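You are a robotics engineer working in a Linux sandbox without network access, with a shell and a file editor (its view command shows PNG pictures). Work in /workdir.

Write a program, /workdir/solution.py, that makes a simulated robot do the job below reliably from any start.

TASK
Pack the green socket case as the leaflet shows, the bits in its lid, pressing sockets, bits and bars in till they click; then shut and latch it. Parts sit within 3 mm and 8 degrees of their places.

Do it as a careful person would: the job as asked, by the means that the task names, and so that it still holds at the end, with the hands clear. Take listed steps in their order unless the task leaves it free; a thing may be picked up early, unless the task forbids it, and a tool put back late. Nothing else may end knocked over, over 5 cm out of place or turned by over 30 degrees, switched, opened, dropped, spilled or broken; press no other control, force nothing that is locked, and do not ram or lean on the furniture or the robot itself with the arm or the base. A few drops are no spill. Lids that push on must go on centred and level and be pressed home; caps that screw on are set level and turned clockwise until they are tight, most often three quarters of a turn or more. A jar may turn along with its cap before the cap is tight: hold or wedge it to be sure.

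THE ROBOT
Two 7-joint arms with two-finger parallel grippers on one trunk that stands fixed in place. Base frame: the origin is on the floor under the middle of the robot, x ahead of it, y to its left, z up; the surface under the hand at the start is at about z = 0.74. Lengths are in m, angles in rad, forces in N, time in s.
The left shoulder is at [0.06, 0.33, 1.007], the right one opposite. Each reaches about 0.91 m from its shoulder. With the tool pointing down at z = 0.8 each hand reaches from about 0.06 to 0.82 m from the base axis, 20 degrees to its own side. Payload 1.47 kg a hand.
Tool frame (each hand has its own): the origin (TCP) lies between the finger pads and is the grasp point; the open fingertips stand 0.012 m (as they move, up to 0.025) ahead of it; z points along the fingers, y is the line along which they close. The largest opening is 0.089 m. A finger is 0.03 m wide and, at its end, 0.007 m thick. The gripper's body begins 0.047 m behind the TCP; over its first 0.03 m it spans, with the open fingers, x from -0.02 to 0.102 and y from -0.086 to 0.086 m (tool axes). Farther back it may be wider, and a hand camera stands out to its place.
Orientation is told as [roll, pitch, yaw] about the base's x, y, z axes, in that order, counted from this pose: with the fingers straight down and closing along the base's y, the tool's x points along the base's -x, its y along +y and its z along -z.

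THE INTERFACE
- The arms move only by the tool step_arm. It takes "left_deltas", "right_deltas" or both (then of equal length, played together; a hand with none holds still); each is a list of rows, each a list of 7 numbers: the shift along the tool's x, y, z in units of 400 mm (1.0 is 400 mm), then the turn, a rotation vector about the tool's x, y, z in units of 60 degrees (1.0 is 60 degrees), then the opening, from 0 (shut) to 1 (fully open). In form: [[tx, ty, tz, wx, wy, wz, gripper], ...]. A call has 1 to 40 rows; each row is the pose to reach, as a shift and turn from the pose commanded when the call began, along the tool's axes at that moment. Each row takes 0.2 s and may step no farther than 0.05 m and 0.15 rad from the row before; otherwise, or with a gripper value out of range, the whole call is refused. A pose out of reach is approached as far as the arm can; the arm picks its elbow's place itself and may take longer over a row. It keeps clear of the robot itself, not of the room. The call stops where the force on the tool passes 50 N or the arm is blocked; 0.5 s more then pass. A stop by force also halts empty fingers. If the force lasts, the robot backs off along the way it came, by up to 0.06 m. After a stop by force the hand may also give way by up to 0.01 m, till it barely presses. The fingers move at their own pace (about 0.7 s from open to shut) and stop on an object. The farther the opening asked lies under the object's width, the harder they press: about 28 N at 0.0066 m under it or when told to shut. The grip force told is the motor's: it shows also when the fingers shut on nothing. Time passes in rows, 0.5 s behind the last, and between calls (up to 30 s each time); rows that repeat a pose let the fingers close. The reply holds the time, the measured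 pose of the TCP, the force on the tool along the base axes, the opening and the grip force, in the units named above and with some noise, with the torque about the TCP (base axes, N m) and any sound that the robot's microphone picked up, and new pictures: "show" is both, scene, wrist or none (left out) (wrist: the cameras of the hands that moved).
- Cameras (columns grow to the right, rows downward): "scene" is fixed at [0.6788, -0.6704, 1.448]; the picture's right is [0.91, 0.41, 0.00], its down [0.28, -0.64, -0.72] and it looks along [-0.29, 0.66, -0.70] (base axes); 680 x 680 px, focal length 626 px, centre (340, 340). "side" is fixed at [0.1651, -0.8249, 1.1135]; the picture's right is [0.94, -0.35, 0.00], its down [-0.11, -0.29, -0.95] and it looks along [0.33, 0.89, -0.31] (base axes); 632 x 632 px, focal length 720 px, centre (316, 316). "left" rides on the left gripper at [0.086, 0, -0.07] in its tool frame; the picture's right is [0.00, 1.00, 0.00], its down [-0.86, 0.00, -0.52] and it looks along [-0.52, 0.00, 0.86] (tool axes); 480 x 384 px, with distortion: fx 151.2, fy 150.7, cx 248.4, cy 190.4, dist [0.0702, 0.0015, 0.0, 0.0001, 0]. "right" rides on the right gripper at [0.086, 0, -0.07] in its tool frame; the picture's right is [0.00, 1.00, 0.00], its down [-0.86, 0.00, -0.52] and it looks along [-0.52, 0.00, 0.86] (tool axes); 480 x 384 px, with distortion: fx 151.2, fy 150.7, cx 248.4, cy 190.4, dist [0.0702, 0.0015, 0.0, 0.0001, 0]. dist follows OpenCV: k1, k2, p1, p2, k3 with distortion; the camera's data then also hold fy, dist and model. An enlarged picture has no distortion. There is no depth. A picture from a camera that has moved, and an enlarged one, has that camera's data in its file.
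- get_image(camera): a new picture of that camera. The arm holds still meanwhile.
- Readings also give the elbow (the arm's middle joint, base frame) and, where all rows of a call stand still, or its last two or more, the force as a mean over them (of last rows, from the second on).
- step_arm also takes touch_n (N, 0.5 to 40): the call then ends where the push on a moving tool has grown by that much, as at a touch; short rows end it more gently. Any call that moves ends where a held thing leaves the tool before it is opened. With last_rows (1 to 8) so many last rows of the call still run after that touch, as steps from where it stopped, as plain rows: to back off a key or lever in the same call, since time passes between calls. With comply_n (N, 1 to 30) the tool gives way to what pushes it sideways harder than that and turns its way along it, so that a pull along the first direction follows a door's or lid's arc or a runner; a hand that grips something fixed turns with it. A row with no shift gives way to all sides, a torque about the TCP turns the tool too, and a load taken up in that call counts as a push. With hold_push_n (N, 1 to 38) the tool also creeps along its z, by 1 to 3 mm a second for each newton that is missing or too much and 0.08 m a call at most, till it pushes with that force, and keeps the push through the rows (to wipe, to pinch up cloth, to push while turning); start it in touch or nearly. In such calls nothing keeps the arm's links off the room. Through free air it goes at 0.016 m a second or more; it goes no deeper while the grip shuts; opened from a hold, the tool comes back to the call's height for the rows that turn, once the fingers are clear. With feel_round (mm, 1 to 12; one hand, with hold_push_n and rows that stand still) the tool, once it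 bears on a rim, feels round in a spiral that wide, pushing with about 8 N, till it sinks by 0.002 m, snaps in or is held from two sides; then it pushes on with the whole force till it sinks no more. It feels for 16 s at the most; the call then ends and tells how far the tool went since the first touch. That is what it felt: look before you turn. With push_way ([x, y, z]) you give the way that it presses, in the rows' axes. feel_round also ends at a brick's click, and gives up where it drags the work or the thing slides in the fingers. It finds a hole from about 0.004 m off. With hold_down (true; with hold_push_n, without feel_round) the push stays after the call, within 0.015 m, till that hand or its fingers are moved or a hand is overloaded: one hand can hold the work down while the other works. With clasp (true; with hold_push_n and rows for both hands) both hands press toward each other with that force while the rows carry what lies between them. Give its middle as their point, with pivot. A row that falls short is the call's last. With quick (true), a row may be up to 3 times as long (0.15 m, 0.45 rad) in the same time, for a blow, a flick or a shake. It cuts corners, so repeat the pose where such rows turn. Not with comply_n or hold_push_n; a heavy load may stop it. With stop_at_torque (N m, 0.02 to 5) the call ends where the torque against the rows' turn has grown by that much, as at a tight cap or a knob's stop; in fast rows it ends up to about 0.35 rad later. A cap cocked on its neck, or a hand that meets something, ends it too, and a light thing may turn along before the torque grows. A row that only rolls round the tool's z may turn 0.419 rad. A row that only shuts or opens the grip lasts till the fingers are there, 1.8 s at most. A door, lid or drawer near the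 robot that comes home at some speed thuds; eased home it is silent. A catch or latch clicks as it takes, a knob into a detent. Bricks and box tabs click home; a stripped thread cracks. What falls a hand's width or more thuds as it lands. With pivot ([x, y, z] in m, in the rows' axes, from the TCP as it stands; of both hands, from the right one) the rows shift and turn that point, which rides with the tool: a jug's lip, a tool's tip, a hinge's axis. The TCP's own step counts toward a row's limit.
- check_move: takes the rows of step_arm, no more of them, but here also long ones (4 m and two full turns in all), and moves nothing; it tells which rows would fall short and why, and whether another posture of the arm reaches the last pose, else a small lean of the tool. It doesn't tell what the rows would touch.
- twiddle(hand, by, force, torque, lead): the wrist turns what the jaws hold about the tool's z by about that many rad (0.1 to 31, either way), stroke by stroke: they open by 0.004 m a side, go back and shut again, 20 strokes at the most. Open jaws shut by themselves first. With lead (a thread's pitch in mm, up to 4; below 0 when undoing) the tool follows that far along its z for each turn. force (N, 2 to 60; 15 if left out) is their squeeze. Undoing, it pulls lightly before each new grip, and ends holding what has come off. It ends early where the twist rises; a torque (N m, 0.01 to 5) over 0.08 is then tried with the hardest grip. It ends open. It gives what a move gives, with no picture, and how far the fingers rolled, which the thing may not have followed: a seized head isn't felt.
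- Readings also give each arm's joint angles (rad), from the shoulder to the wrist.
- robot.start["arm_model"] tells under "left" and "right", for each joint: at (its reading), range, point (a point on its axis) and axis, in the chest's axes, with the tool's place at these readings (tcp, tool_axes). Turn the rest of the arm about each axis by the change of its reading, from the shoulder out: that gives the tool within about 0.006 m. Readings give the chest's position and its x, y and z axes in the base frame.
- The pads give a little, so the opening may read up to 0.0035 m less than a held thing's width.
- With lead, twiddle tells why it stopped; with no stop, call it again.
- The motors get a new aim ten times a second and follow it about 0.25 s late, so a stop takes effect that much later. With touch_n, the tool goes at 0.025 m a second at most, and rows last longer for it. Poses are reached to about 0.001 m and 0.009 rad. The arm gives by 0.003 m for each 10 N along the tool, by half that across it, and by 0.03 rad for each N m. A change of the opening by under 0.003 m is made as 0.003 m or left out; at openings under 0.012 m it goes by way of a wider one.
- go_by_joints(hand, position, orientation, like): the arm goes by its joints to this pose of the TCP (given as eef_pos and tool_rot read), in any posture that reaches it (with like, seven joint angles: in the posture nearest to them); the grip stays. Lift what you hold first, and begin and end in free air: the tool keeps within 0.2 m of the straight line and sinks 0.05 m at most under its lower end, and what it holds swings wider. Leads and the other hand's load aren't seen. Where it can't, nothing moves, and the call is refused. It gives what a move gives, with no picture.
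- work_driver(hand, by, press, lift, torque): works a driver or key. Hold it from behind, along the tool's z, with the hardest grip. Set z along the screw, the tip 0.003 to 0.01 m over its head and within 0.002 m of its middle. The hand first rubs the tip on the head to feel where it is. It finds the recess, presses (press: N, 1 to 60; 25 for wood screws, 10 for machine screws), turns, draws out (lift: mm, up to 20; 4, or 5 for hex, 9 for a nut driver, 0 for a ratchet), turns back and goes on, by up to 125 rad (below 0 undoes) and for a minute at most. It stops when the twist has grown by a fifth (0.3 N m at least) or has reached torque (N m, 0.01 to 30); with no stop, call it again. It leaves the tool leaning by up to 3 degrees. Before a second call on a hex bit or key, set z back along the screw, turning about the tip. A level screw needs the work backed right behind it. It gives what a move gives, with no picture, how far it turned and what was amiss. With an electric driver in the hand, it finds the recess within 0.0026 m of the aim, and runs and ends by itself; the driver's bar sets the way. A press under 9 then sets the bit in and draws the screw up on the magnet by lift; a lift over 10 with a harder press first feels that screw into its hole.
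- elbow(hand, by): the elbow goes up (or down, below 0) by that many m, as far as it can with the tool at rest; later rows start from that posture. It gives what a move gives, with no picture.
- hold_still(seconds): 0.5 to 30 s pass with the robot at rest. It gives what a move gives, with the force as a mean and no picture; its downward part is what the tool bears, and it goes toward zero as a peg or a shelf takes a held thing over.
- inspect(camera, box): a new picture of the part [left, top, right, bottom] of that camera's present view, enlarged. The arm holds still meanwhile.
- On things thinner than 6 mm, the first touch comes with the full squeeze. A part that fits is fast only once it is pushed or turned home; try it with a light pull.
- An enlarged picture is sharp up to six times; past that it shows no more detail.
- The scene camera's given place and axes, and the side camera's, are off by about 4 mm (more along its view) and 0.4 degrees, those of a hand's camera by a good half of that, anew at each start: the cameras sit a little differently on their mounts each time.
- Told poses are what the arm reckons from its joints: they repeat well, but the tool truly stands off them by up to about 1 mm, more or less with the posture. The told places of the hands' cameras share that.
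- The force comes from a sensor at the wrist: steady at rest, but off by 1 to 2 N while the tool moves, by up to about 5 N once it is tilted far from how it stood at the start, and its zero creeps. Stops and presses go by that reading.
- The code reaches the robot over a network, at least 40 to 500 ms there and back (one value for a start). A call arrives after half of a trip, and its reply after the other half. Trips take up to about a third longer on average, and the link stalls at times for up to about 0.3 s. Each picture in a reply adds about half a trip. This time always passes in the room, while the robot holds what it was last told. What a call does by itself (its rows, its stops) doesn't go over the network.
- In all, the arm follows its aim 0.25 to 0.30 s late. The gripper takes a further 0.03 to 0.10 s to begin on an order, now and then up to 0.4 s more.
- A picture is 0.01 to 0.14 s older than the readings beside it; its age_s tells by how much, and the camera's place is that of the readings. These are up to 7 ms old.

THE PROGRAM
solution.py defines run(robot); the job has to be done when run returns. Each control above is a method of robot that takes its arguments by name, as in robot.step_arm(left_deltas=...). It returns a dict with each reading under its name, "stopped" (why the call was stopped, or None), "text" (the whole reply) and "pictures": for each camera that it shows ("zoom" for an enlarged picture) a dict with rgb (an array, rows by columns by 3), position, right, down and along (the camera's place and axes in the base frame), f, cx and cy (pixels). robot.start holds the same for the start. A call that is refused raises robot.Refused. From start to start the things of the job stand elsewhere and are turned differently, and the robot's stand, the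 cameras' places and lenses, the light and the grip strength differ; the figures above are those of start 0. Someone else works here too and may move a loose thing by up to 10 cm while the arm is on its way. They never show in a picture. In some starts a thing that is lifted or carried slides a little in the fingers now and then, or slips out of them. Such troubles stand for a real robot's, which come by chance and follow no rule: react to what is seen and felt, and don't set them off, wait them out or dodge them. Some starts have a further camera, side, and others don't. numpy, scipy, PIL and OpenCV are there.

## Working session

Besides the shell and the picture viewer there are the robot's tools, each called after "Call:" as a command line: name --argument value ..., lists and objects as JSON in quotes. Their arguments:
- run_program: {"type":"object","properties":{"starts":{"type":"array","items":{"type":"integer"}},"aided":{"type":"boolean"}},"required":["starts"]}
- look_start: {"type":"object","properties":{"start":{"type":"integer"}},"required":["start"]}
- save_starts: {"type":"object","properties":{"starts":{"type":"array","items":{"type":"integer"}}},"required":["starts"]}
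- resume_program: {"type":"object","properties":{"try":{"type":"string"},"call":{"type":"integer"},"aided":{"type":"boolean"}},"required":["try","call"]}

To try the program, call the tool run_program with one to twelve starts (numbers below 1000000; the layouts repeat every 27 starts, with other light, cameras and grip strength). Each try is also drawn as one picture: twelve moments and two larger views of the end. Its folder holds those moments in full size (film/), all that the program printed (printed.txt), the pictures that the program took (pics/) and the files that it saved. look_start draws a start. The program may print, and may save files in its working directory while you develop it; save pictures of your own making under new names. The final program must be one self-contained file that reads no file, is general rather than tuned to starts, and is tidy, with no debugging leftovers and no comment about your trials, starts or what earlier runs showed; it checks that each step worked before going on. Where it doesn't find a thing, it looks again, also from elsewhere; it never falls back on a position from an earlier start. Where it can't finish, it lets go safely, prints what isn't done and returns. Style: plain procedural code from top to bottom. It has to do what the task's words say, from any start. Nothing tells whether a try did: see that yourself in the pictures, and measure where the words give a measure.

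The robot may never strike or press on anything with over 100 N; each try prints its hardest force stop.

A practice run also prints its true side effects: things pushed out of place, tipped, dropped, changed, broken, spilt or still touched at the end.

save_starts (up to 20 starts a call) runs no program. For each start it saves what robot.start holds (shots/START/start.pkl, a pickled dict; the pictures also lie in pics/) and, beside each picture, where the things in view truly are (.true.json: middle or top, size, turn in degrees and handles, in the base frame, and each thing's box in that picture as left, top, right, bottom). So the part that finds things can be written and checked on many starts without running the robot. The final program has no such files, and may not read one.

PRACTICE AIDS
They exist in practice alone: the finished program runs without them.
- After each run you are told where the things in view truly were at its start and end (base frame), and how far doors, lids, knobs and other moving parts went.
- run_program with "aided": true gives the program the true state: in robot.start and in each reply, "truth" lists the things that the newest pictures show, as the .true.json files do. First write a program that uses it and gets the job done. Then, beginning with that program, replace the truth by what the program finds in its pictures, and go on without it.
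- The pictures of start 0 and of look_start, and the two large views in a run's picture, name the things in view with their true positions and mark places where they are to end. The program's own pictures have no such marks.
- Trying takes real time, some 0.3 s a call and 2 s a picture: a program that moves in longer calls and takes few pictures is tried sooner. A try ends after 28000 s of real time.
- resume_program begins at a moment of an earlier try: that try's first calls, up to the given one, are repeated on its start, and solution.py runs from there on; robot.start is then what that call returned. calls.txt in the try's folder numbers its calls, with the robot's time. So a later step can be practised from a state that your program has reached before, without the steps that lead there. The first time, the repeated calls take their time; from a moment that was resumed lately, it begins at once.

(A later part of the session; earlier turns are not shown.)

```bash
cd /workdir && cat src/45_finding.py src/50_clear.py
```

```text
# ---------------------------------------------------------------- finding things on the table

TABLE = 0.74
CELL = 2 * MM
GRID = np.dstack(np.meshgrid(np.arange(0.2, 0.98, CELL), np.arange(-0.72, 0.72, CELL), [TABLE], indexing="ij"))


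def from_above(view, image, height):
    """The image laid onto the grid at that height over the table."""
    pixels = np.float32(project(view, GRID + (0, 0, height))[0])
    return cv2.remap(np.float32(image), pixels, None, cv2.INTER_LINEAR)


def blobs(mask, closing, least_area):
    """The grid points of each patch in the mask, the largest first; sizes in mm."""
    disc = cv2.getStructuringElement(cv2.MORPH_ELLIPSE, (int(closing * MM / CELL) | 1,) * 2)
    labels, _ = ndimage.label(cv2.morphologyEx(np.uint8(mask), cv2.MORPH_CLOSE, disc))
    areas = np.bincount(labels.ravel())[1:] * (CELL / MM) ** 2
    return [GRID[labels == i + 1] for i in np.argsort(-areas) if areas[i] >= least_area]


def spots(views, name, hidden=(), height=0.012):
    """Where any of the views shows that layer."""
    return np.max([from_above(view, layer(view, name) * clear_pixels(view, [*hidden, *finger_solids(view)]), height)
                   for view in views], axis=0) > 0.5


def mosaic(views):
    """One top view of the table, with the exposures evened out."""
    total, cover = np.zeros(GRID.shape, np.float32), np.full(GRID.shape[:2], 1e-6, np.float32)
    for view in views:
        colours = from_above(view, view["rgb"], 0)
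        inside = from_above(view, clear_pixels(view, finger_solids(view)), 0) > 0.99
        common = inside & (cover > 0.5) & (colours.max(2) < 245) & (colours.min(2) > 15)
        gain = np.median(total[common, 1] / cover[common] / colours[common, 1]) if common.sum() > 50 else 1
        total += colours * (gain * inside)[..., None]
        cover += inside
    return {"rgb": total / cover[..., None], "layers": {}}


def find_room(views):
    """The cloth's corners, the wall's distance and the foot of the leaflet that leans on the wall."""
    top = mosaic(views)
    cloths = blobs(layer(top, "cloth") > 0.5, 20, 8000)
    if not cloths:
        raise Setback("the table is not in view")
    low, high = np.percentile(np.vstack(cloths), [0.5, 99.5], axis=0)
    plain = layer(top, "plain")
    on_cloth = np.all((GRID >= low - 0.01) & (GRID <= high + 0.01), axis=2)
    beside = np.all((GRID >= low - (-0.05, 0.05, 0)) & (GRID <= high + 0.05), axis=2) & ~on_cloth
    pale = (plain > 1.55 * np.median(plain[beside])) & (GRID[..., 0] > high[0] - 0.08)
    pale &= ~ndimage.binary_closing((layer(top, "cloth") > 0.5) & on_cloth, np.ones((11, 11)))
    behind = blobs(ndimage.binary_opening(pale, np.ones((3, 3))), 10, 5000)
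    if not behind:
        raise Setback("the wall is not in view")
    behind = np.vstack(behind)
    ys = GRID[0, (GRID[0, :, 1] > low[1]) & (GRID[0, :, 1] < high[1]), 1]
    ends = np.array([behind[behind[:, 1] == y, 0].min(initial=GRID[-1, 0, 0]) for y in ys])
    wall = np.percentile(ends, 60) - 0.004
    near = ndimage.binary_opening(ndimage.binary_closing(ends < wall - 0.04, np.ones(41)), np.ones(25))
    leaflet = (np.percentile(ends[near], 12), ys[near].max()) if near.any() else None
    return {"cloth": (low, high), "wall": wall, "leaflet": leaflet}


def views_of(views, point, radius):
    """The views that show the place, grouped by where they were taken from; the nearest group first."""
    groups = {}
    for view in sorted(views, key=lambda view: norm(view["camera"][:3, 3] - point)):
        pixels = project(view, np.vstack([ring(point, radius), ring(point, radius / 3)]))[0]
        if np.all((pixels > 0) & (pixels < view["rgb"].shape[1::-1]), axis=1).mean() > 0.2:
            eye = next((eye for eye in groups if norm(view["camera"][:3, 3] - eye) < 0.01), None)
            groups.setdefault(eye or tuple(view["camera"][:3, 3]), []).append(view)
    return list(groups.values())


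def find_case(views, hidden=()):
    """The pose of the open case, from two of its coloured labels or discs that lie the right way apart; or None."""
    prints = [(colour, (109.7, y)) for colour, y in zip(BITS[:-1], BIT_CLIPS)]
    prints += [(colour, (47, y)) for (_, colour, _), y in zip(SOCKETS[:-1], PEGS)]
    seen = {colour: [points.mean(0)[:2] for points in blobs(spots(views, colour, hidden, 0.005), 8, 120)[:8]]
            for colour, _ in prints}
    matches = [(np.multiply(place, MM), point) for colour, place in prints for point in seen[colour]]
    guesses = [shift(*p, TABLE) @ turn(z=heading(q - p) - heading(b - a)) @ shift(*-a)
               for (a, p), (b, q) in itertools.combinations(matches, 2)
               if norm(b - a) > 0.02 and abs(norm(q - p) - norm(b - a)) < 0.005]
    guesses.sort(key=lambda guess: -sum(norm(apply(guess, (*a, 0))[:2] - p) < 0.007 for a, p in matches))
    for group in views_of(views, apply(guesses[0], (0.1, 0, 0)), 0.1) if guesses else ():
        pose, score = fit(group, case_model(), guesses[:12], (3, 3, 0, 0, 0, 1.5),
                          hidden=[*hidden, *finger_solids(group[0])])
        log("case score %.2f" % score)  #dev
        if score > 0.42:
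            return pose
    return None


def find_shut_case(views):
    """The pose of the shut case, from the outline of its lid; or None."""
    for points in blobs(spots(views, "shell", height=0.054), 20, 15000)[:1]:
        corners = cv2.boxPoints(cv2.minAreaRect(np.float32(points[:, :2] / MM))) * MM
        short = min(corners[1] - corners[0], corners[2] - corners[1], key=norm)
        guess = shift(*corners.mean(0), TABLE) @ turn(z=heading(short * np.sign(short[0])))
        group = views_of(views, guess[:3, 3], 0.08)[0]
        pose, score = fit(group, shut_case_model(), [guess] * 12, (6, 6, 0, 0, 0, 2), hidden=finger_solids(group[0]),
                          share=0.5)
        log("shut case", fmt(pose[:3, 3]), "%.1f deg score %.2f" % (heading(pose[:, 0]) / DEG, score))  #dev
        if score > 0.4:
            return pose
    return None


def is_upright(pose):
    return abs(pose[2, 0]) > 0.7


def fit_loose(job, views, part, point):
    """The best pose of a part with its colour near the point, on the table or in the case, and its agreement."""
    hidden = [solid for view in views for solid in finger_solids(view)]
    yaws = np.arange(0, 360, 20 if part["length"] < 0.07 else 10) * DEG
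    lying = [shift(*point[:2], TABLE) @ turn(z=yaw) @ shift(along - colour_offset(part)) @ part["rest"]
             for yaw in yaws for along in ((0.008, -0.008) if part["colour"] == "white" else (0,))]
    standing = [[shift(*point[:2], TABLE + part["length"] / 2) @ turn(y=way * DEG)] * 8
                for way in (90, -90) if part["kind"] == "socket"]
    if lies_in(job["case"], point):
        slope = min(0.016 / part["length"], 25 * DEG)
        lying = [shift(z=0.011) @ pose @ turn(y=way * slope) for pose in lying for way in (-1, 0, 1)]
        spread = (5, 5, 5, 0.5 * slope / DEG, 0.5 * slope / DEG, 8)
        fits = [fit(views, part["model"], poses, spread, hidden=hidden, rounds=18, share=0.7)
                for poses in [lying, *[shift(z=0.008) @ poses for poses in standing]]]
    else:
        hidden += case_solids(job["case"])
        fits = [fit(views, part["model"], poses, (4, 4, 0, 0, 0, 7), hidden=hidden, share=0.8)
                for poses in [lying, *standing]]
    return max(fits, key=lambda found: found[1])


def colour_offset(part):
    """How far ahead of a part's middle the patch lies by which it is noticed."""
    return 0.0 if part["colour"] == "white" else {"socket": 0.004, "bit": -0.008, "ratchet": 0.014}[part["kind"]]


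def match_parts(job, views, parts, patches):
    """Share the patches out among the parts so that they match best, and give those that match their poses."""
    scores, poses = np.full((len(parts), min(len(patches), 14)), 0.45), {}
    for i, j in np.ndindex(*scores.shape):
        for group in views_of(views, patches[j].mean(0), parts[i]["length"] / 2)[:2]:
            pose, score = fit_loose(job, group, parts[i], patches[j].mean(0))
            score -= 0.1 * sum(norm(pose[:3, 3] - place) < 0.02 for place in parts[i]["not at"])
            if score > scores[i, j] and distance_to(part_blocks(job["parts"]), pose[:3, 3]) > 0:
                scores[i, j], poses[i, j] = score, pose
    for i, j in zip(*optimize.linear_sum_assignment(-(scores - 0.45) ** 2)):
        parts[i]["pose"] = poses.get((i, j))
    log("match", *["%s %s" % (p["name"], fmt(np.where(s > .45, s, 0), 100, 0)) for p, s in zip(parts, scores)])  #dev


def missing(job, colour=None):
    return [part for part in job["parts"] if part["pose"] is None and colour in (None, part["colour"])]


def find_parts(job, views):
    """Find the loose parts: on the table by their colours, then by their shapes, and last in the case."""
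    room, shell = job["room"], case_solids(job["case"])
    for part in job["parts"]:
        part["pose"] = part["pose"] if part["seated"] else None
    table = (GRID[..., 0] > room["cloth"][0][0] - 0.04) & (GRID[..., 0] < room["wall"] - 0.005)
    if room["leaflet"]:
        table &= (GRID[..., 0] < room["leaflet"][0] - 0.014) | (GRID[..., 1] > room["leaflet"][1] + 0.02)
    for colour in HUES:
        if missing(job, colour):
            mask = spots(views, colour, shell + known_solids(job)) & table
            match_parts(job, views, missing(job, colour), blobs(mask, 8, 60))
    table &= ~ndimage.binary_dilation(ndimage.binary_opening(spots(views, "floor"), iterations=5), iterations=5)
    table &= GRID[..., 0] < room["wall"] - 0.02
    for thinnest in (2, 3):
        if missing(job):
            mask = ndimage.binary_closing(spots(views, "busy", shell + known_solids(job)) & table, iterations=2)
            mask = ndimage.binary_opening(ndimage.binary_fill_holes(mask), iterations=thinnest)
            match_parts(job, views, missing(job), blobs(mask, 4, 220))
    inside = np.all(np.abs(apply(inverse(job["case"]), GRID) - (0.078, 0, 0)) < (0.153, 0.136, 1), axis=2)
    for part in missing(job):
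        mask = ndimage.binary_opening(spots(views, part["colour"], known_solids(job), 0.02) & inside)
        match_parts(job, views, [part], blobs(mask, 6, 40))


# ---------------------------------------------------------------- keeping clear

TRAVEL_HEIGHT = TABLE + 0.095


def gripper_balls(opening):
    """The gripper as balls: x, y, z and radius in the tool's frame."""
    tip, half = tip_reach(opening) / MM, opening / MM / 2
    outline = [(x, tip) for x in range(-12, 13, 6)] + [(x, tip - back) for x in (-16, 16) for back in (3, 11, 20, 30)]
    balls = [(x, half + y, z, 0) for x, z in outline for y in (0, 6.2)]
    balls += [(x, half + 13, tip - back, 0) for x in (-8, 0, 8) for back in (9, 19, 30)]
    balls += [(0, half + 18, tip - 48, 15), (0, 36 + 0.72 * half, -45, 20), (4, 25, -75, 32), (88, 10, -80, 15),
              (100, 10, -84, 15)]
    balls += [(x, -y, z, radius) for x, y, z, radius in balls]
    balls += [(0, 0, -125, 50), (-40, 0, -100, 22), (55, 0, -105, 18), (0, 0, -185, 50), (0, 0, -250, 65)]
    return np.array(balls) * MM


def part_balls(part, hold):
    radius = part["width"] / 2
    end = part["length"] / 2 - 0.7 * radius
    axis = np.linspace((-end, 0, 0), (end, 0, 0), int(end / 0.006) + 2)
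    return np.hstack([apply(hold, axis), np.full((len(axis), 1), radius)])


def block(pose, low, high, is_round=False):
    """A box, or a cylinder along x, between two corners in mm."""
    low, high = np.multiply(low, MM), np.multiply(high, MM)
    return inverse(pose @ shift(*(low + high) / 2)), (high - low) / 2, is_round


def room_blocks(job):
    room = job["room"]
    blocks = [block(shift(room["wall"], 0, TABLE), (0, -2000, 0), (300, 2000, 2000))]
    if room["leaflet"]:
        foot = shift(*room["leaflet"], TABLE)
        blocks.append(block(foot @ turn(y=15 * DEG), (-3, -600, -50), (200, 8, 380)))
    for hand in HANDS:
        shoulder = apply(job[hand]["chest"], job[hand]["model"]["point"][0])
        blocks.append(block(shift(*shoulder[:2], TABLE), (-70, -70, 0), (70, 70, 200)))
    return blocks


def case_blocks(case):
    """The latch flap, the walls and floors, the pegs, and the clips for bars, ratchet and bits."""
    boxes = [((232, -23, 0), (263, 23, 36)), ((232, -95, 0), (239, 95, 27)), ((-79, -23, 0), (-75, 23, 16)),
             ((-75, -136, 0), (-69, 136, 27)), ((69, -136, 0), (87, 136, 29)), ((225, -136, 0), (232, 136, 27)),
             ((-75, 130, 0), (232, 136, 27)), ((-75, -136, 0), (232, -130, 27)), ((-75, -136, 0), (232, 136, 4)),
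             ((-66, 61, 0), (-28, 99, 14)), ((-61, -97.5, 0), (-33, -87.5, 19))]
    boxes += [((42.5, y - 4.5, 0), (51.5, y + 4.5, 14)) for y in PEGS]
    boxes += [((-14, y - 5, 0), (8, y + 5, 19)) for y in (112.5, -9, -55, -100.5)]
    boxes += [((127, y - 12, 0), (139, y + 12, 20)) for y in BIT_CLIPS]
    return [block(case, low, high) for low, high in boxes]


def part_blocks(parts):
    halves = [np.array([part["length"], part["width"], part["width"]]) / MM / 2 for part in parts]
    return [block(part["pose"], -half, half, True) for part, half in zip(parts, halves) if part["pose"] is not None]


def obstacles(job, without=None):
    others = [part for part in job["parts"] if part is not without]
    return room_blocks(job) + case_blocks(job["case"]) + part_blocks(others)


def distance_to(blocks, points):
    nearest = np.full(points.shape[:-1], 1.0)
    for to_block, half, is_round in blocks:
        local = np.abs(apply(to_block, points))
        if is_round:
            local[..., 1], local[..., 2] = np.hypot(local[..., 1], local[..., 2]), 0
        outside = local - half
        nearest = np.minimum(nearest, norm(np.maximum(outside, 0)) + np.minimum(outside.max(-1), 0))
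    return nearest


def clearance(blocks, poses, balls):
    """For each tool pose, the least room round the balls. The table's height is well known, so its room counts more."""
    points = balls[:, :3] @ poses[:, :3, :3].transpose(0, 2, 1) + poses[:, None, :3, 3]
    over_table = 4 * (points[..., 2] - balls[:, 3] - TABLE)
    return np.minimum(distance_to(blocks, points) - balls[:, 3], over_table).min(1)


def raised(poses, height=TRAVEL_HEIGHT):
    poses = np.array(poses)
    poses[..., 2, 3] = np.maximum(poses[..., 2, 3], height)
    return poses


def reach(job, hand, poses):
    """The joints' slack at the poses and at travel height over them."""
    joints, error, _ = easy_postures(job[hand], np.concatenate([poses, raised(poses)]))
    return slack(job[hand], joints, error).reshape(2, -1).min(0)


def strain(room, joint_slack, least_room):
    """The cost of poses with that much room and slack."""
    cost = 0.25 * np.maximum(6 - room / MM, 0) ** 1.5 + 25 * np.maximum(0.45 - joint_slack, 0) ** 2
    return np.where((room > least_room) & (joint_slack > 0.05), cost, np.inf)


def route(job, hand, goal, balls):
    """Rows from where the hand is to the goal, at travel height and clear of the wall and the leaflet."""
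    arm = job[hand]
    start, end = raised(arm["aim"]), raised(goal)
    drawn_in = [shift(min(job["room"]["wall"] - 0.33 - pose[0, 3], 0)) @ pose for pose in (start, end)]
    roomy = [moved_to(pose, (0.42, 0.22 * side_of(hand), pose[2, 3] + 0.03)) for pose in (start, end)]
    options = []
    for (a, b), winding in itertools.product([(start, end), drawn_in, roomy], (0, 1, -1)):
        stages = [(arm["aim"], start, 0), (start, a, 0), (a, b, winding), (b, end, 0)]
        rows = [row for one, other, turns in stages if max(gap(one, other)) > 1e-4
                for row in line(one, other, 0.03, turns)] or [end]
        joints, error, _ = easy_postures(arm, np.array(rows))
        wrist = np.abs(np.diff([arm["joints"][6], *joints[:, 6]])).max()
        merit = min(slack(arm, joints, error).min(), 10 * clearance(room_blocks(job), np.array(rows), balls).min())
        options.append((merit - (wrist > 3), rows))
        if options[-1][0] > 0.05:
            break
    return max(options, key=lambda option: option[0])[1]


def swing(job, hand, goal):
    """Take the empty hand over the goal by its joints, into an easy posture, if the way is free."""
    arm = job[hand]
    height = TRAVEL_HEIGHT + 0.03
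    goal = raised(goal, height)
    joints = easy_postures(arm, goal[None])[0][0]
    if gap(arm["aim"], goal)[0] < 0.15 and np.abs(joints - arm["joints"])[:6].max() < 0.5:
        return
    if arm["aim"][2, 3] < height:
        play(job, hand, line(arm["aim"], raised(arm["aim"], height)))
    way = forward(arm, np.linspace(arm["joints"], joints, 16))[0]
    if "room" in job and clearance(room_blocks(job), way, gripper_balls(arm["opening"])).min() < 0.015:
        return
    angles = Rotation.from_matrix((goal @ DOWN)[:3, :3]).as_euler("xyz")
    try:
        reply = job["robot"].go_by_joints(hand=hand, position=goal[:3, 3].tolist(), orientation=angles.tolist(),
                                          like=joints.tolist())
    except job["robot"].Refused as refusal:
        log("refused", refusal)  #dev
        return
    note_readings(job, reply)
    listen(job, reply)
    arm["aim"] = arm["pose"] if reply["stopped"] else goal
    log_move(job, hand, reply, 0, {})  #dev


def follow(job, hand, poses, opening=None):
    stopped = play(job, hand, poses, opening)
    if stopped:
        raise Setback(f"the {hand} hand was stopped: {stopped}")


def glide(job, hand, goal, opening=None, pace=0.03):
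    """A straight move through free air."""
    follow(job, hand, line(job[hand]["aim"], goal, pace), opening)


def travel(job, hand, goal, opening=None):
    """Bring the hand, and what it holds, to travel height over the goal."""
    arm = job[hand]
    balls = gripper_balls(arm["opening"])
    if arm["part"]:
        balls = np.vstack([balls, part_balls(arm["part"], arm["hold"])])
    else:
        swing(job, hand, goal)
    arm["parked"] = False
    follow(job, hand, route(job, hand, goal, balls), opening)


def settle(job, hand, goal):
    """Go to the goal and take out what the arm stands off it."""
    arm = job[hand]
    glide(job, hand, goal, pace=0.015)
    for _ in range(3):
        if norm((goal - arm["pose"])[:2, 3]) < 0.7 * MM:
            break
        arm["aim"] = moved_to(goal, (0.6 * goal + 0.4 * arm["pose"])[:3, 3])
        glide(job, hand, goal)


def feel(job, hand, goal, force):
    """Go slowly toward the goal; tells whether something was touched."""
    return bool(play(job, hand, line(job[hand]["aim"], goal, 0.003), touch_n=force))


def side_of(hand):
    return 1 if hand == "left" else -1


def other(hand):
    return HANDS[1 - HANDS.index(hand)]


def park(job, hand):
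    if not job[hand]["parked"]:
        goal = tool_pose((0.3, 0.5 * side_of(hand), TABLE + 0.29), 2.3 * side_of(hand))
        fly(job, hand, goal)
        job[hand]["parked"] = True


def fly(job, hand, goal, opening=None):
    """Bring the empty hand to a pose high over the table."""
    if "room" in job:
        travel(job, hand, goal, opening)
    else:
        swing(job, hand, goal)
        glide(job, hand, goal, opening)
    job[hand]["parked"] = False
```

```bash
cd /workdir && cat src/55_looking.py src/60_planning.py
```

```text
# ---------------------------------------------------------------- looking

def calibrate(job, hand):
    """Find how the camera sits on its mount from where it sees the fingers."""
    arm = job[hand]
    view = photograph(job, hand, apply(arm["pose"], box_corners((-16, -42, 0), (16, 42, 28))))
    fingers, score = fit([view], finger_model(view["width"]), [view["tool"]] * 8, (3, 3, 3, 0, 0, 0), view["tool"])
    if score > 0.55:
        arm["mount errors"].append(arm["mount_error"] - (inverse(view["tool"]) @ fingers)[:3, 3])
        arm["mount_error"] = np.mean(arm["mount errors"], axis=0)
    log("calibrate", hand, fmt(arm["mount_error"]), "%.2f" % score)  #dev


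def place_case(job, pose):
    job["case"] = pose
    for part in job["parts"]:
        if part["seated"]:
            part["pose"] = pose @ part["seat"]


def look_round(job):
    """Pictures of the whole table, from other places each time."""
    aside = [(0, 0), (0.05, -0.05), (-0.06, 0.04)][job["surveys"] % 3]
    job["surveys"] += 1
    views = []
    for hand in HANDS:
        park(job, other(hand))
        for y in np.array([0.14, 0.42]) * side_of(hand):
            station = tool_pose((0, 0, TABLE + 0.28), side_of(hand) * 90 * DEG, (0, 10 * DEG))
            station[:2, 3] = (0.52 + aside[0], y + side_of(hand) * aside[1]) - (station @ job[hand]["mount"])[:2, 3]
            fly(job, hand, station, 0.06)
            for tile in itertools.product((0.33, 0.55, 0.77), (y - 0.07, y + 0.07), [TABLE]):
                views.append(photograph(job, hand, tile + box_corners((-125, -85, 0), (125, 85, 0))))
            before = job[hand]["mount_error"]
            calibrate(job, hand)
            for view in views[-6:]:
                view["camera"][:3, 3] += view["tool"][:3, :3] @ (job[hand]["mount_error"] - before)
    dump(job, "survey", views=views)  #dev
    return views


def survey(job):
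    """Look over the whole table and find the case and the loose parts."""
    views = look_round(job)
    if "room" not in job:
        job["room"] = find_room(views)
    case = find_case(views)
    job["shut"] = case is None
    if case is None and all(part["seated"] for part in job["parts"]):
        case = find_shut_case(views)
    if case is None:
        raise Setback("the case is not in view")
    place_case(job, case)
    find_parts(job, views)
    job["stale"] = False
    log("survey", fmt(case[:3, 3]), [part["name"] for part in job["parts"] if part["pose"] is None])  #dev


def held_solids(arm):
    return [part_solid(arm["part"], arm["pose"] @ arm["hold"], 3)] if arm["part"] else []


def measure_case(job, hand, spot, points):
    """Fit the open case round a spot of it to a picture of those of its points; tells whether it fits."""
    view = photograph(job, hand, apply(job["case"], points))
    model = case_model()
    model[:, :3] -= spot
    hidden = held_solids(job[hand]) + finger_solids(view) + known_solids(job, 2.5)
    guess = shift(z=TABLE - job["case"][2, 3]) @ job["case"] @ shift(*spot)
    pose, score = fit([view], model, [guess] * 4, (2, 2, 0.7, 0, 0, 0.7), hidden=hidden, rounds=10)
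    log("case", fmt((pose - guess)[:3, 3]), "%.1f deg %.2f" % (rotation_vector(pose @ inverse(guess))[2] / DEG, score))  #dev
    dump(job, "case", view=view, name="case", pose=pose @ shift(*-np.asarray(spot)), score=score, hidden=hidden)  #dev
    if score > 0.52:
        place_case(job, pose @ inverse(shift(*spot)))
    return score > 0.52


def track_case(job, hand, spot, radius):
    """Measure the open case anew: close by, failing that as a whole, failing that after a search."""
    close_by = np.vstack([ring(spot, radius), ring((0.1, spot[1], 0), 0.025)])
    whole = ring((0.08, 0.5 * spot[1], 0), 0.15)
    if measure_case(job, hand, spot, close_by) or measure_case(job, hand, spot, whole):
        return
    job["stale"] = True
    around = [photograph(job, hand, ring(point, 0.13)) for point in ring(apply(job["case"], (0.1, 0, 0)), 0.11, 4)]
    found = find_case(around, held_solids(job[hand]))
    if found is not None:
        place_case(job, found)
    if found is None or not measure_case(job, hand, spot, whole):
        raise Setback("the case is not where it was")


def sight_part(job, hand, part):
    """Measure a loose part anew from close by; in the case, where its height is not known, from two places."""
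    around, over = part_solid(part, part["pose"], 22), job[hand]["aim"]
    views = [photograph(job, hand, around)]
    if lies_in(job["case"], part["pose"][:3, 3]):
        glide(job, hand, min((over @ shift(y=aside) for aside in (0.06, -0.06)), key=lambda pose: pose[0, 3]))
        views.append(photograph(job, hand, around))
        glide(job, hand, over)
    pose, score = fit_loose(job, views, part, apply(part["pose"], (colour_offset(part), 0, 0)))
    log("sight", part["name"], fmt((pose - part["pose"])[:3, 3]), "%.1f deg %.2f" % (skew(pose, part["pose"]) / DEG, score))  #dev
    dump(job, "sight", view=views[0], views=views[1:], name=part["name"], pose=pose, score=score)  #dev
    if score < 0.47:
        part["not at"].append(part["pose"][:3, 3])
        part["pose"] = None
        raise Setback(f"the {part['name']} is not where it was")
    part["pose"] = pose


def sight_held(job, hand):
    """Measure how the part sits between the fingers."""
    arm = job[hand]
    part = arm["part"]
    view = photograph(job, hand, part_solid(part, arm["pose"] @ arm["hold"], 10))
    hidden = finger_solids(view) if part["kind"] in ("bar", "ratchet") else ()
    guess = view["tool"] @ arm["hold"]
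    pose, score = fit([view], part["model"], [guess] * 4, (1.5, 0.3, 0.3, 0.3, 1, 1), view["tool"], hidden)
    if gap(pose, guess)[0] > 1.5 * MM or score < 0.6:
        slid, better = fit([view], part["model"], [guess] * 24, (4, 0.3, 4, 0.3, 8, 1), view["tool"], hidden, 16)
        if better > score + 0.02:
            pose, score = slid, better
    log("held", part["name"], fmt((inverse(view["tool"]) @ pose - arm["hold"])[:3, 3]), "%.1f deg %.2f" % (skew(pose, guess) / DEG, score))  #dev
    dump(job, "held", view=view, name=part["name"], pose=pose, score=score)  #dev
    if score < 0.4:
        raise Setback(f"the {part['name']} does not sit in the fingers as it should")
    arm["hold"] = inverse(view["tool"]) @ pose


# ---------------------------------------------------------------- choosing grips and stops on the way

def skew(a, b):
    """The angle between the axes of two poses of a part."""
    return np.arccos(np.clip(a[:3, 0] @ b[:3, 0], -1, 1))


def carried(tool, part_pose, goal):
    """The tool's pose after the least turn and the shift that bring the part from its pose to the goal."""
    axis = unit(np.cross(part_pose[:3, 0], goal[:3, 0]))
    return shift(*goal[:3, 3]) @ turn(*axis * skew(part_pose, goal)) @ shift(*-part_pose[:3, 3]) @ tool


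def grip_styles(part, pose):
    """Ways to take the part: yaws, roll and lean, where on the part (along, up) and on the pad (x, behind the tip),
    the width between the pads, and a cost, which is 0 for the grip that can seat it. In mm and degrees."""
    kind, width, length, both_ways = part["kind"], part["width"] / MM, part["length"] / MM, (0, 180)
    if is_upright(pose):
        all_round = range(0, 360, 15)
        return [(all_round, 0, lean, 0, 6, x, back, width, cost) for lean, x, back, cost in
                [(0, 0, 1, 0 if pose[2, 0] > 0 else 0.1), (25, -4, 3, 0.5), (-25, 4, 3, 0.5),
                 (55, 6.5, 3.5, 1), (-35, -8.5, 3.5, 1)]]
    if kind == "ratchet":
        return [(both_ways, 0, lean, along, -4, x, 6.5, 13, cost) for lean, along, x, cost in
                [(0, -10, 0, 0), (0, -30, 0, 1), (25, -14, -8, 1), (-25, -14, 8, 1)]]
    if kind == "bar":
        width, places = 12, (-6, -25, 15) if length > 100 else (5,)
    else:
        places = (1.5, -9, -20, -28) if kind == "bit" else (0, 6, -6, 12, -12, 20, -20)
    styles = [(both_ways, roll, 0, along, 0, 0, 3.5 if roll else 5 - (kind == "bar"), width,
               0 if kind != "socket" and along == places[0] and not roll else 0.1 + abs(along) / 30 + abs(roll) / 12)
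              for along in places for roll in (0, 11, -11)]
    places = {"socket": (0, 6, -6), "bit": (-10, -17), "bar": places}[kind]
    styles += [(both_ways, roll, lean, along, 0, x, 3.5 - (kind == "bar") - bool(roll), width, 0.3 + abs(roll) / 8)
               for along in places for roll in (0, 11, -11)
               for lean, x in [(20, -7), (-20, 7), (35, -7), (-35, 6.5), (55, -8.5)]]
    if length < 80:
        styles += [((90, 270), 0, lean, 0, 0, x, back, length, 1.5) for lean, x, back in
                   [(0, 0, 5), (0, 10, 5), (0, -10, 5), (25, -10, 4), (-25, 10, 4), (45, -10, 4)]]
    return styles


def usable_grips(job, part, pose, least_room):
    """The grips on the part at that pose for which there is room and reach, the easiest first."""
    axis = UP if is_upright(pose) else pose[:3, 0]
    level = shift(*pose[:3, 3]) @ (np.eye(4) if axis is UP else turn(z=heading(axis)) @ turn(y=-np.arcsin(axis[2])))
    grips = []
    for yaws, roll, lean, along, up, x, back, width, cost in grip_styles(part, pose):
        pad = shift(-x * MM, 0, back * MM - tip_reach(width * MM))
        grips += [{"tool": level @ tool_pose((along * MM, 0, up * MM), yaw * DEG, (roll * DEG, 0)) @ turn(y=lean * DEG) @ pad,
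                   "width": width * MM, "seats": cost == 0, "tips": abs(lean) > 30 and not roll, "cost": cost}
                  for yaw in yaws]
    tools, widths = np.array([grip["tool"] for grip in grips]), np.array([grip["width"] for grip in grips])
    blocks, margins, room = obstacles(job, part), (6 * MM, 2.5 * MM), np.zeros((2, len(grips)))
    for width, (i, margin) in itertools.product(set(widths), enumerate(margins)):
        room[i, widths == width] = np.minimum(clearance(blocks, tools[widths == width], gripper_balls(width + 2 * margin)), margin)
    failures = [sum(gap(tool, failed)[0] < 0.006 and gap(tool, failed)[1] < 0.3 for failed in part["failed grips"])
                for tool in tools]
    usable = []
    for hand in HANDS:
        costs = strain(room.max(0), reach(job, hand, tools), least_room) + 1.5 * np.square(failures)
        usable += [{**grip, "hand": hand, "opening": grip["width"] + 2 * margins[best], "cost": grip["cost"] + cost}
                   for grip, best, cost in zip(grips, room.argmax(0), costs) if cost < 12]
    return sorted(usable, key=lambda grip: grip["cost"])


def seating_tools(job, part, tool, pose):
    """The tool poses with which a part, taken at that pose, may go into its seat."""
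    seat, yaw = job["case"] @ part["seat"], heading(job["case"][:, 0])
    if part["kind"] == "socket":
        turns = [turn(z=yaw + way * 90 * DEG - yaw_and_lean(tool)[0]) for way in (1, -1)]
    else:
        turns = [turn(z=heading(seat[:, 0]) - heading(pose[:, 0]))]
    return [carried(change @ tool, change @ pose, seat) for change in turns]


def free_spots(job, part, pose):
    """Places on the cloth where the part can be put down, the handiest first."""
    low, high = job["room"]["cloth"]
    points = GRID[::8, ::8].reshape(-1, 3) + 0.01 * UP
    points = points[np.all((points > low + (0.05, 0.03, -1)) & (points < high - (0.03, 0.03, -1)), axis=1)]
    room = distance_to(obstacles(job, part), points)
    way = norm(points - pose[:3, 3]) + 1.5 * norm(points - (job["case"] @ part["seat"])[:3, 3])
    chosen = []
    for i in np.argsort(way - 6 * np.minimum(room, 0.07)):
        if room[i] > 0.03 and all(norm(points[i] - point) > 0.055 for point in chosen):
            chosen.append(points[i])
    return chosen[:16]


def ways_to_put_down(job, part, pose, grips, least_room):
    """Grips together with a pose of the tool that puts the part down elsewhere, the easiest first."""
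    blocks, places, ways = obstacles(job, part), free_spots(job, part, pose), []
    for hand, tip in itertools.product(HANDS, (0, 90, -90) if part["kind"] == "socket" else (0,)):
        fitting = 0
        for grip in grips:
            if grip["hand"] != hand or (tip and not grip["tips"]) or fitting == 2 or not places:
                continue
            tipping = turn(*grip["tool"][:3, 1] * tip * DEG)
            tool, tipped = tipping @ grip["tool"], tipping @ pose
            rest = turn(z=heading(tipped[:, 0])) @ part["rest"]
            if is_upright(tipped):
                rest = shift(z=part["length"] / 2) @ turn(y=-np.sign(tipped[2, 0]) * 90 * DEG)
            tool, balls = carried(tool, tipped, rest), gripper_balls(grip["opening"])
            if clearance([], shift(z=TABLE)[None] @ tool, balls)[0] < 0.003 or (tip and tipped[2, 0] < pose[2, 0] + 0.5):
                continue
            fitting += 1
            moves = np.array([shift(*place[:2], TABLE) @ turn(z=yaw * DEG) for place in places for yaw in range(0, 360, 30)])
            room = np.minimum(clearance(blocks, moves @ tool, balls),
                              clearance(blocks, shift(z=0.008) @ moves @ rest, part_balls(part, np.eye(4))) - 0.008)
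            costs = strain(room, reach(job, hand, moves @ tool), max(least_room, 0.002))
            costs += 0.06 * (np.arange(len(moves)) // 12) + 0.15 * norm(rotation_vector(moves))
            ways += [{**grip, "goal": move @ tool, "rest": move @ rest, "cost": grip["cost"] + cost}
                     for move, cost in zip(moves, costs) if cost < 12]
    return sorted(ways, key=lambda way: way["cost"])


def best_way(job, part, pose, stops, least_room):
    """The first move of the easiest way to seat the part with that many stops on the table, or None."""
    turns_needed = round(1 - pose[2, 0]) if part["kind"] == "socket" else 0
    grips = usable_grips(job, part, pose, least_room) if stops >= turns_needed else []
    if stops == 0:
        ways = []
        for hand in HANDS:
            direct = [{**grip, "goal": goal, "rest": None} for grip in grips if grip["seats"] and grip["hand"] == hand
                      for goal in seating_tools(job, part, grip["tool"], pose)]
            if direct:
                costs = strain(np.ones(1), reach(job, hand, np.array([way["goal"] for way in direct])), 0)
                ways += [{**way, "cost": way["cost"] + cost + 0.15 * gap(way["tool"], way["goal"])[1]}
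                         for way, cost in zip(direct, costs) if cost < 12]
        return min(ways, key=lambda way: way["cost"], default=None)
    best, tried = None, []
    for way in ways_to_put_down(job, part, pose, grips, least_room):
        if len(tried) > 40 or (best and way["cost"] + 3 * stops + 0.6 > best["cost"]):
            break
        rest = way["rest"]
        if part["kind"] == "socket" and round(1 - rest[2, 0]) >= stops:
            continue
        if all(gap(rest, before)[0] > 0.01 or skew(rest, before) > 1.2 for before in tried):
            tried.append(rest)
            onward = best_way(job, part, rest, stops - 1, least_room)
            if onward and (not best or way["cost"] + onward["cost"] + 3 < best["cost"]):
                best = {**way, "cost": way["cost"] + onward["cost"] + 3}
            tried += [rest] * (0 if stops == 1 else 8 if not onward else 20)
    return best


def next_move(job, part):
    """The grip, the hand and the goal of the part's next move."""
    for least_room in (0.7 * MM, -2.5 * MM):
        best = None
        for stops in range(4):
            if best and best["cost"] < 3 * stops + 0.8:
                break
            way = best_way(job, part, part["pose"], stops, least_room)
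            if way and (not best or way["cost"] < best["cost"]):
                best = way
        if best:
            return best
    raise Setback(f"there is no way to take the {part['name']}")
```

```bash
cd /workdir && cat src/70_handling.py src/75_seating.py
```

```text
# ---------------------------------------------------------------- taking parts up and putting them down

def rise(job, hand, opening=None):
    glide(job, hand, raised(job[hand]["aim"]), opening, 0.015)


def ease_off(job, hand):
    """Take the push off without moving the tool."""
    arm = job[hand]
    play(job, hand, line(arm["aim"], moved_to(arm["aim"], arm["pose"][:3, 3]), 0.02))


def release(job, hand, margin):
    arm = job[hand]
    play(job, hand, [arm["aim"]], arm["width"] + 2 * margin)
    arm["part"] = None


def slide_clear(job, hand):
    """Draw the held part out from under the latch flap, if it lies there."""
    arm = job[hand]
    ways = np.array([shift(*way) @ arm["aim"] for far in (0, 0.008, 0.016, 0.024, 0.032) for way in ring(0, far, 8)])
    free = clearance(case_blocks(job["case"])[:2], shift(z=0.004) @ ways, part_balls(arm["part"], arm["hold"])) > -0.003
    free &= clearance(obstacles(job, arm["part"]), ways, gripper_balls(arm["width"])) > 0
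    if free.argmax() > 0:
        feel(job, hand, shift(z=0.001) @ ways[free.argmax()], 6)


def holds_fast(job, hand):
    """Whether the gripped part lies in its seat and stays there under a light pull."""
    arm = job[hand]
    pose, seat = arm["pose"] @ arm["hold"], job["case"] @ arm["part"]["seat"]
    if arm["part"]["kind"] == "ratchet" or gap(pose, seat)[0] > 0.005 or skew(pose, seat) > 12 * DEG:
        return False
    start = arm["aim"]
    feel(job, hand, shift(z=0.005) @ start, 4)
    pull = arm["idle force"][2] - arm["force"][2]
    log("pull", pull)  #dev
    if pull > 2.2:
        glide(job, hand, start, pace=0.002)
    return pull > 2.2


def take(job, part, way):
    """Grip the part and lift it. Returns False if it lies otherwise than the way supposed, or is seated already."""
    hand = way["hand"]
    arm, supposed = job[hand], part["pose"]
    park(job, other(hand))
    part["failed grips"].append(way["tool"])
    travel(job, hand, way["tool"], way["opening"])
    sight_part(job, hand, part)
    if gap(supposed, part["pose"])[0] > 0.005 or skew(supposed, part["pose"]) > 10 * DEG:
        part["failed grips"].pop()
        return False
    tool = carried(way["tool"], supposed, part["pose"])
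    settle(job, hand, shift(z=0.016 if is_upright(supposed) and not way["tips"] else 0.03) @ tool)
    arm["idle force"] = arm["force"]
    if feel(job, hand, tool, 5) and arm["pose"][2, 3] > tool[2, 3] + 0.002:
        job["stale"] = True
        raise Setback(f"the fingers met something over the {part['name']}")
    play(job, hand, [arm["aim"]], 0)
    if abs(arm["width"] - way["width"]) > 0.005:
        play(job, hand, [arm["aim"]], way["opening"])
        raise Setback(f"the fingers did not close on the {part['name']}")
    arm["part"], arm["hold"] = part, inverse(moved_to(tool, arm["pose"][:3, 3])) @ part["pose"]
    arm["hold"][1, 3] = 0
    part["pose"] = None
    part["failed grips"].pop()
    if lies_in(job["case"], supposed[:3, 3]) and holds_fast(job, hand):
        release(job, hand, 0.002)
        part["seated"], part["pose"] = True, job["case"] @ part["seat"]
    else:
        slide_clear(job, hand)
    rise(job, hand)
    return not part["seated"]


def put_down(job, hand, way):
    """Set the held part on the table."""
    arm = job[hand]
    part = arm["part"]
    travel(job, hand, way["goal"])
    sight_held(job, hand)
    tool = carried(way["goal"], way["goal"] @ arm["hold"], way["rest"])
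    glide(job, hand, shift(z=0.03) @ tool, pace=0.015)
    feel(job, hand, shift(z=-0.003) @ tool, 3)
    log("put down at", fmt(arm["pose"][2, 3] - tool[2, 3]))  #dev
    if arm["pose"][2, 3] > tool[2, 3] + 0.006:
        job["stale"] = True
        raise Setback("something lies where the part was to be put down")
    release(job, hand, (way["opening"] - way["width"]) / 2)
    part["pose"] = way["rest"]
    rise(job, hand)


def free_hand(job, hand):
    """After a setback: lift the hand, and put down what it still holds."""
    arm = job[hand]
    play(job, hand, line(arm["aim"], raised(arm["aim"]), 0.015))
    part, tried = arm["part"], []
    if part and arm["width"] > 0.006:
        grip = {"hand": hand, "tool": arm["aim"], "width": arm["width"], "opening": arm["width"] + 0.01,
                "tips": False, "cost": 0}
        for way in ways_to_put_down(job, part, arm["aim"] @ arm["hold"], [grip], 0):
            spot = way["rest"][:3, 3]
            if len(tried) < 4 and all(norm((spot - before)[:2]) > 0.04 for before in [grip["tool"][:3, 3], *tried]):
                tried.append(spot)
                try:
                    return put_down(job, hand, way)
                except Setback:
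                    play(job, hand, line(arm["aim"], raised(arm["aim"]), 0.015))
        feel(job, hand, shift(z=-0.09) @ arm["aim"], 3)
        release(job, hand, 0.005)
        play(job, hand, line(arm["aim"], raised(arm["aim"]), 0.015))
    arm["part"] = None


def back_away(job, hand):
    """Open the fingers, draw them back and lift the hand."""
    arm = job[hand]
    if not arm["parked"]:
        ease_off(job, hand)
        play(job, hand, [arm["aim"]], max(arm["opening"], 0.022))
        play(job, hand, line(arm["aim"], arm["aim"] @ shift(z=-0.035), 0.005))
        play(job, hand, line(arm["aim"], raised(arm["aim"], TABLE + 0.13), 0.015))


# ---------------------------------------------------------------- seating parts in the case

# How far over its seat a part may first touch and still be in line with it.
FIRST_TOUCH = {"socket": 10.5 * MM, "bar": 9.5 * MM, "ratchet": 2.5 * MM, "bit": 3 * MM}


def push_step(arm, direction, distance):
    """The aim that pushes a little harder along the direction and lets sideways force off."""
    sideways = arm["force"] - direction * (arm["force"] @ direction)
    way = give(arm, direction) if -arm["force"] @ direction > 3 else direction
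    return shift(*(distance * way + 0.15 * MM * sideways)) @ arm["aim"]


def press_down(job, hand, most, lowest):
    """Press from a touch till there is a click, the force is reached or the tool has sunk to that height."""
    arm = job[hand]
    for _ in range(18):
        if job["clicked"] or arm["force"][2] > most or arm["pose"][2, 3] < lowest:
            break
        if play(job, hand, [push_step(arm, -UP, 0.004 if arm["force"][2] < 12 else 0.0025)]):
            break
    ease_off(job, hand)


def seat_spot(part):
    return part["seat"][:3, 3] * (1, 1, 0)


def line_up(job, hand, in_case, ahead):
    """Bring the held part just over its seat by sight. Returns the tool's pose with the part in the seat."""
    arm = job[hand]
    part = arm["part"]
    for _ in range(5):
        track_case(job, hand, seat_spot(part), 0.07 if part["length"] < 0.07 else 0.1)
        sight_held(job, hand)
        goal = job["case"] @ in_case
        tool = carried(goal, goal @ arm["hold"], job["case"] @ shift(ahead) @ part["seat"])
        if gap(tool, goal)[0] > 0.012 or gap(tool, goal)[1] > 15 * DEG:
            raise Setback(f"the {part['name']} has slid in the fingers")
        over = shift(z=0.018) @ tool
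        if gap(over, arm["pose"])[0] < 0.004:
            return tool
        if norm((over - arm["pose"])[:2, 3]) > 0.015:
            travel(job, hand, over)
        else:
            settle(job, hand, over)
    raise Setback(f"the {part['name']} does not line up with its seat")


def touch_down(job, hand, tool, start):
    """Lower the held part from that height till it touches, anew if the arm has strayed. Returns how high it is."""
    arm = job[hand]
    for _ in range(4):
        settle(job, hand, shift(z=start) @ tool)
        feel(job, hand, shift(z=-0.002) @ tool, 3)
        strayed = (arm["pose"] - tool)[:3, 3]
        log("contact", arm["part"]["name"], fmt(job["case"][:3, :3].T @ strayed))  #dev
        if norm(strayed[:2]) < 0.7 * MM or strayed[2] < 0.007:
            break
    return strayed[2]


def sits_on_peg(job, hand):
    """Whether the held socket stands upright over its peg."""
    arm = job[hand]
    track_case(job, hand, seat_spot(arm["part"]), 0.07)
    sight_held(job, hand)
    pose, seat = arm["pose"] @ arm["hold"], job["case"] @ arm["part"]["seat"]
    log("on peg", fmt(job["case"][:3, :3].T @ (pose - seat)[:3, 3]), "%.1f deg" % (skew(pose, seat) / DEG))  #dev
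    return norm((pose - seat)[:2, 3]) < 0.003 and skew(pose, seat) < 10 * DEG


def lay_in(job, hand, goal):
    """Lay the held part into its seat, or start a socket on its peg, and let go."""
    arm = job[hand]
    part, in_case = arm["part"], inverse(job["case"]) @ goal
    travel(job, hand, goal)
    for attempt in range(3):
        tool = line_up(job, hand, in_case, (0.5 + attempt) * MM if part["kind"] == "bit" else 0)
        job["clicked"] = False
        is_in = touch_down(job, hand, tool, 0.012 if part["kind"] == "socket" else 0.015) < FIRST_TOUCH[part["kind"]]
        if is_in and part["kind"] == "socket":
            press_down(job, hand, 30, tool[2, 3] - 0.001)
            is_in = job["clicked"] or sits_on_peg(job, hand)
        if is_in and part["kind"] == "bit" and not job["clicked"]:
            to_back_stop = -(2.5 + attempt) * MM * job["case"][:3, 0]
            glide(job, hand, shift(*to_back_stop) @ arm["aim"], pace=0.001)
            ease_off(job, hand)
        if is_in:
            return release(job, hand, 0.002 if part["kind"] in ("socket", "ratchet") else 0.003)
        glide(job, hand, shift(z=0.018) @ arm["aim"], pace=0.005)
    raise Setback(f"the {part['name']} does not go into its seat")


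def press_home(job, hand, part):
    """Press the part down with the shut fingertips till it clicks, unless it stands too high to be in line."""
    arm = job[hand]
    yaw, end = yaw_and_lean(arm["aim"])[0], part["length"] / 2
    places = {"socket": [(0, end)], "bit": [(-0.016, 0.0086)],
              "bar": [(0, 0.006), (0.012 - end, 0.0085), (end - 0.02, 0.006)]}
    for along, up in places[part["kind"]]:
        tool = tool_pose(apply(job["case"] @ part["seat"], (along, 0, 0)) + UP * (up + tip_reach(0)), yaw)
        glide(job, hand, raised(arm["aim"], tool[2, 3] + 0.014), pace=0.015)
        glide(job, hand, shift(z=0.014) @ tool, pace=0.015)
        play(job, hand, [arm["aim"]], 0)
        touched = feel(job, hand, shift(z=-0.005) @ tool, 4)
        log("press from", fmt(arm["pose"][2, 3] - tool[2, 3]))  #dev
        if not touched or arm["pose"][2, 3] - tool[2, 3] > (0.0085 if part["kind"] == "socket" else 0.005):
            return
        press_down(job, hand, 40, tool[2, 3] - 0.005)
        if job["clicked"]:
            return


def lies_in_seat(job, hand, part):
    """Whether the part is seen to lie in its seat."""
    track_case(job, hand, seat_spot(part), 0.1)
    seat = job["case"] @ part["seat"]
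    view = photograph(job, hand, part_solid(part, seat, 12))
    pose, score = fit([view], part["model"], [seat] * 12, (2, 2, 0.7, 0.7, 0.7, 1.5), hidden=finger_solids(view))
    log("seated", part["name"], fmt((inverse(job["case"]) @ pose - part["seat"])[:3, 3]), "%.1f deg %.2f" % (skew(pose, seat) / DEG, score))  #dev
    dump(job, "seated", view=view, name=part["name"], pose=pose, score=score)  #dev
    return score > 0.45 and gap(pose, seat)[0] < 0.003 and skew(pose, seat) < 3 * DEG


def seat_part(job, hand, goal):
    """Lay the held part into its seat and press it home; the ratchet only lies there."""
    part = job[hand]["part"]
    lay_in(job, hand, goal)
    part["pose"] = job["case"] @ part["seat"]
    if not job["clicked"] and part["kind"] != "ratchet":
        press_home(job, hand, part)
    part["seated"] = job["clicked"]
    rise(job, hand)
    if part["kind"] == "ratchet":
        play(job, hand, [job[hand]["aim"]], 0.06)
        part["seated"] = lies_in_seat(job, hand, part)
    log("=====", part["name"], "clicked", part["seated"])  #dev
    if not part["seated"]:
        raise Setback(f"the {part['name']} has not gone home")
```

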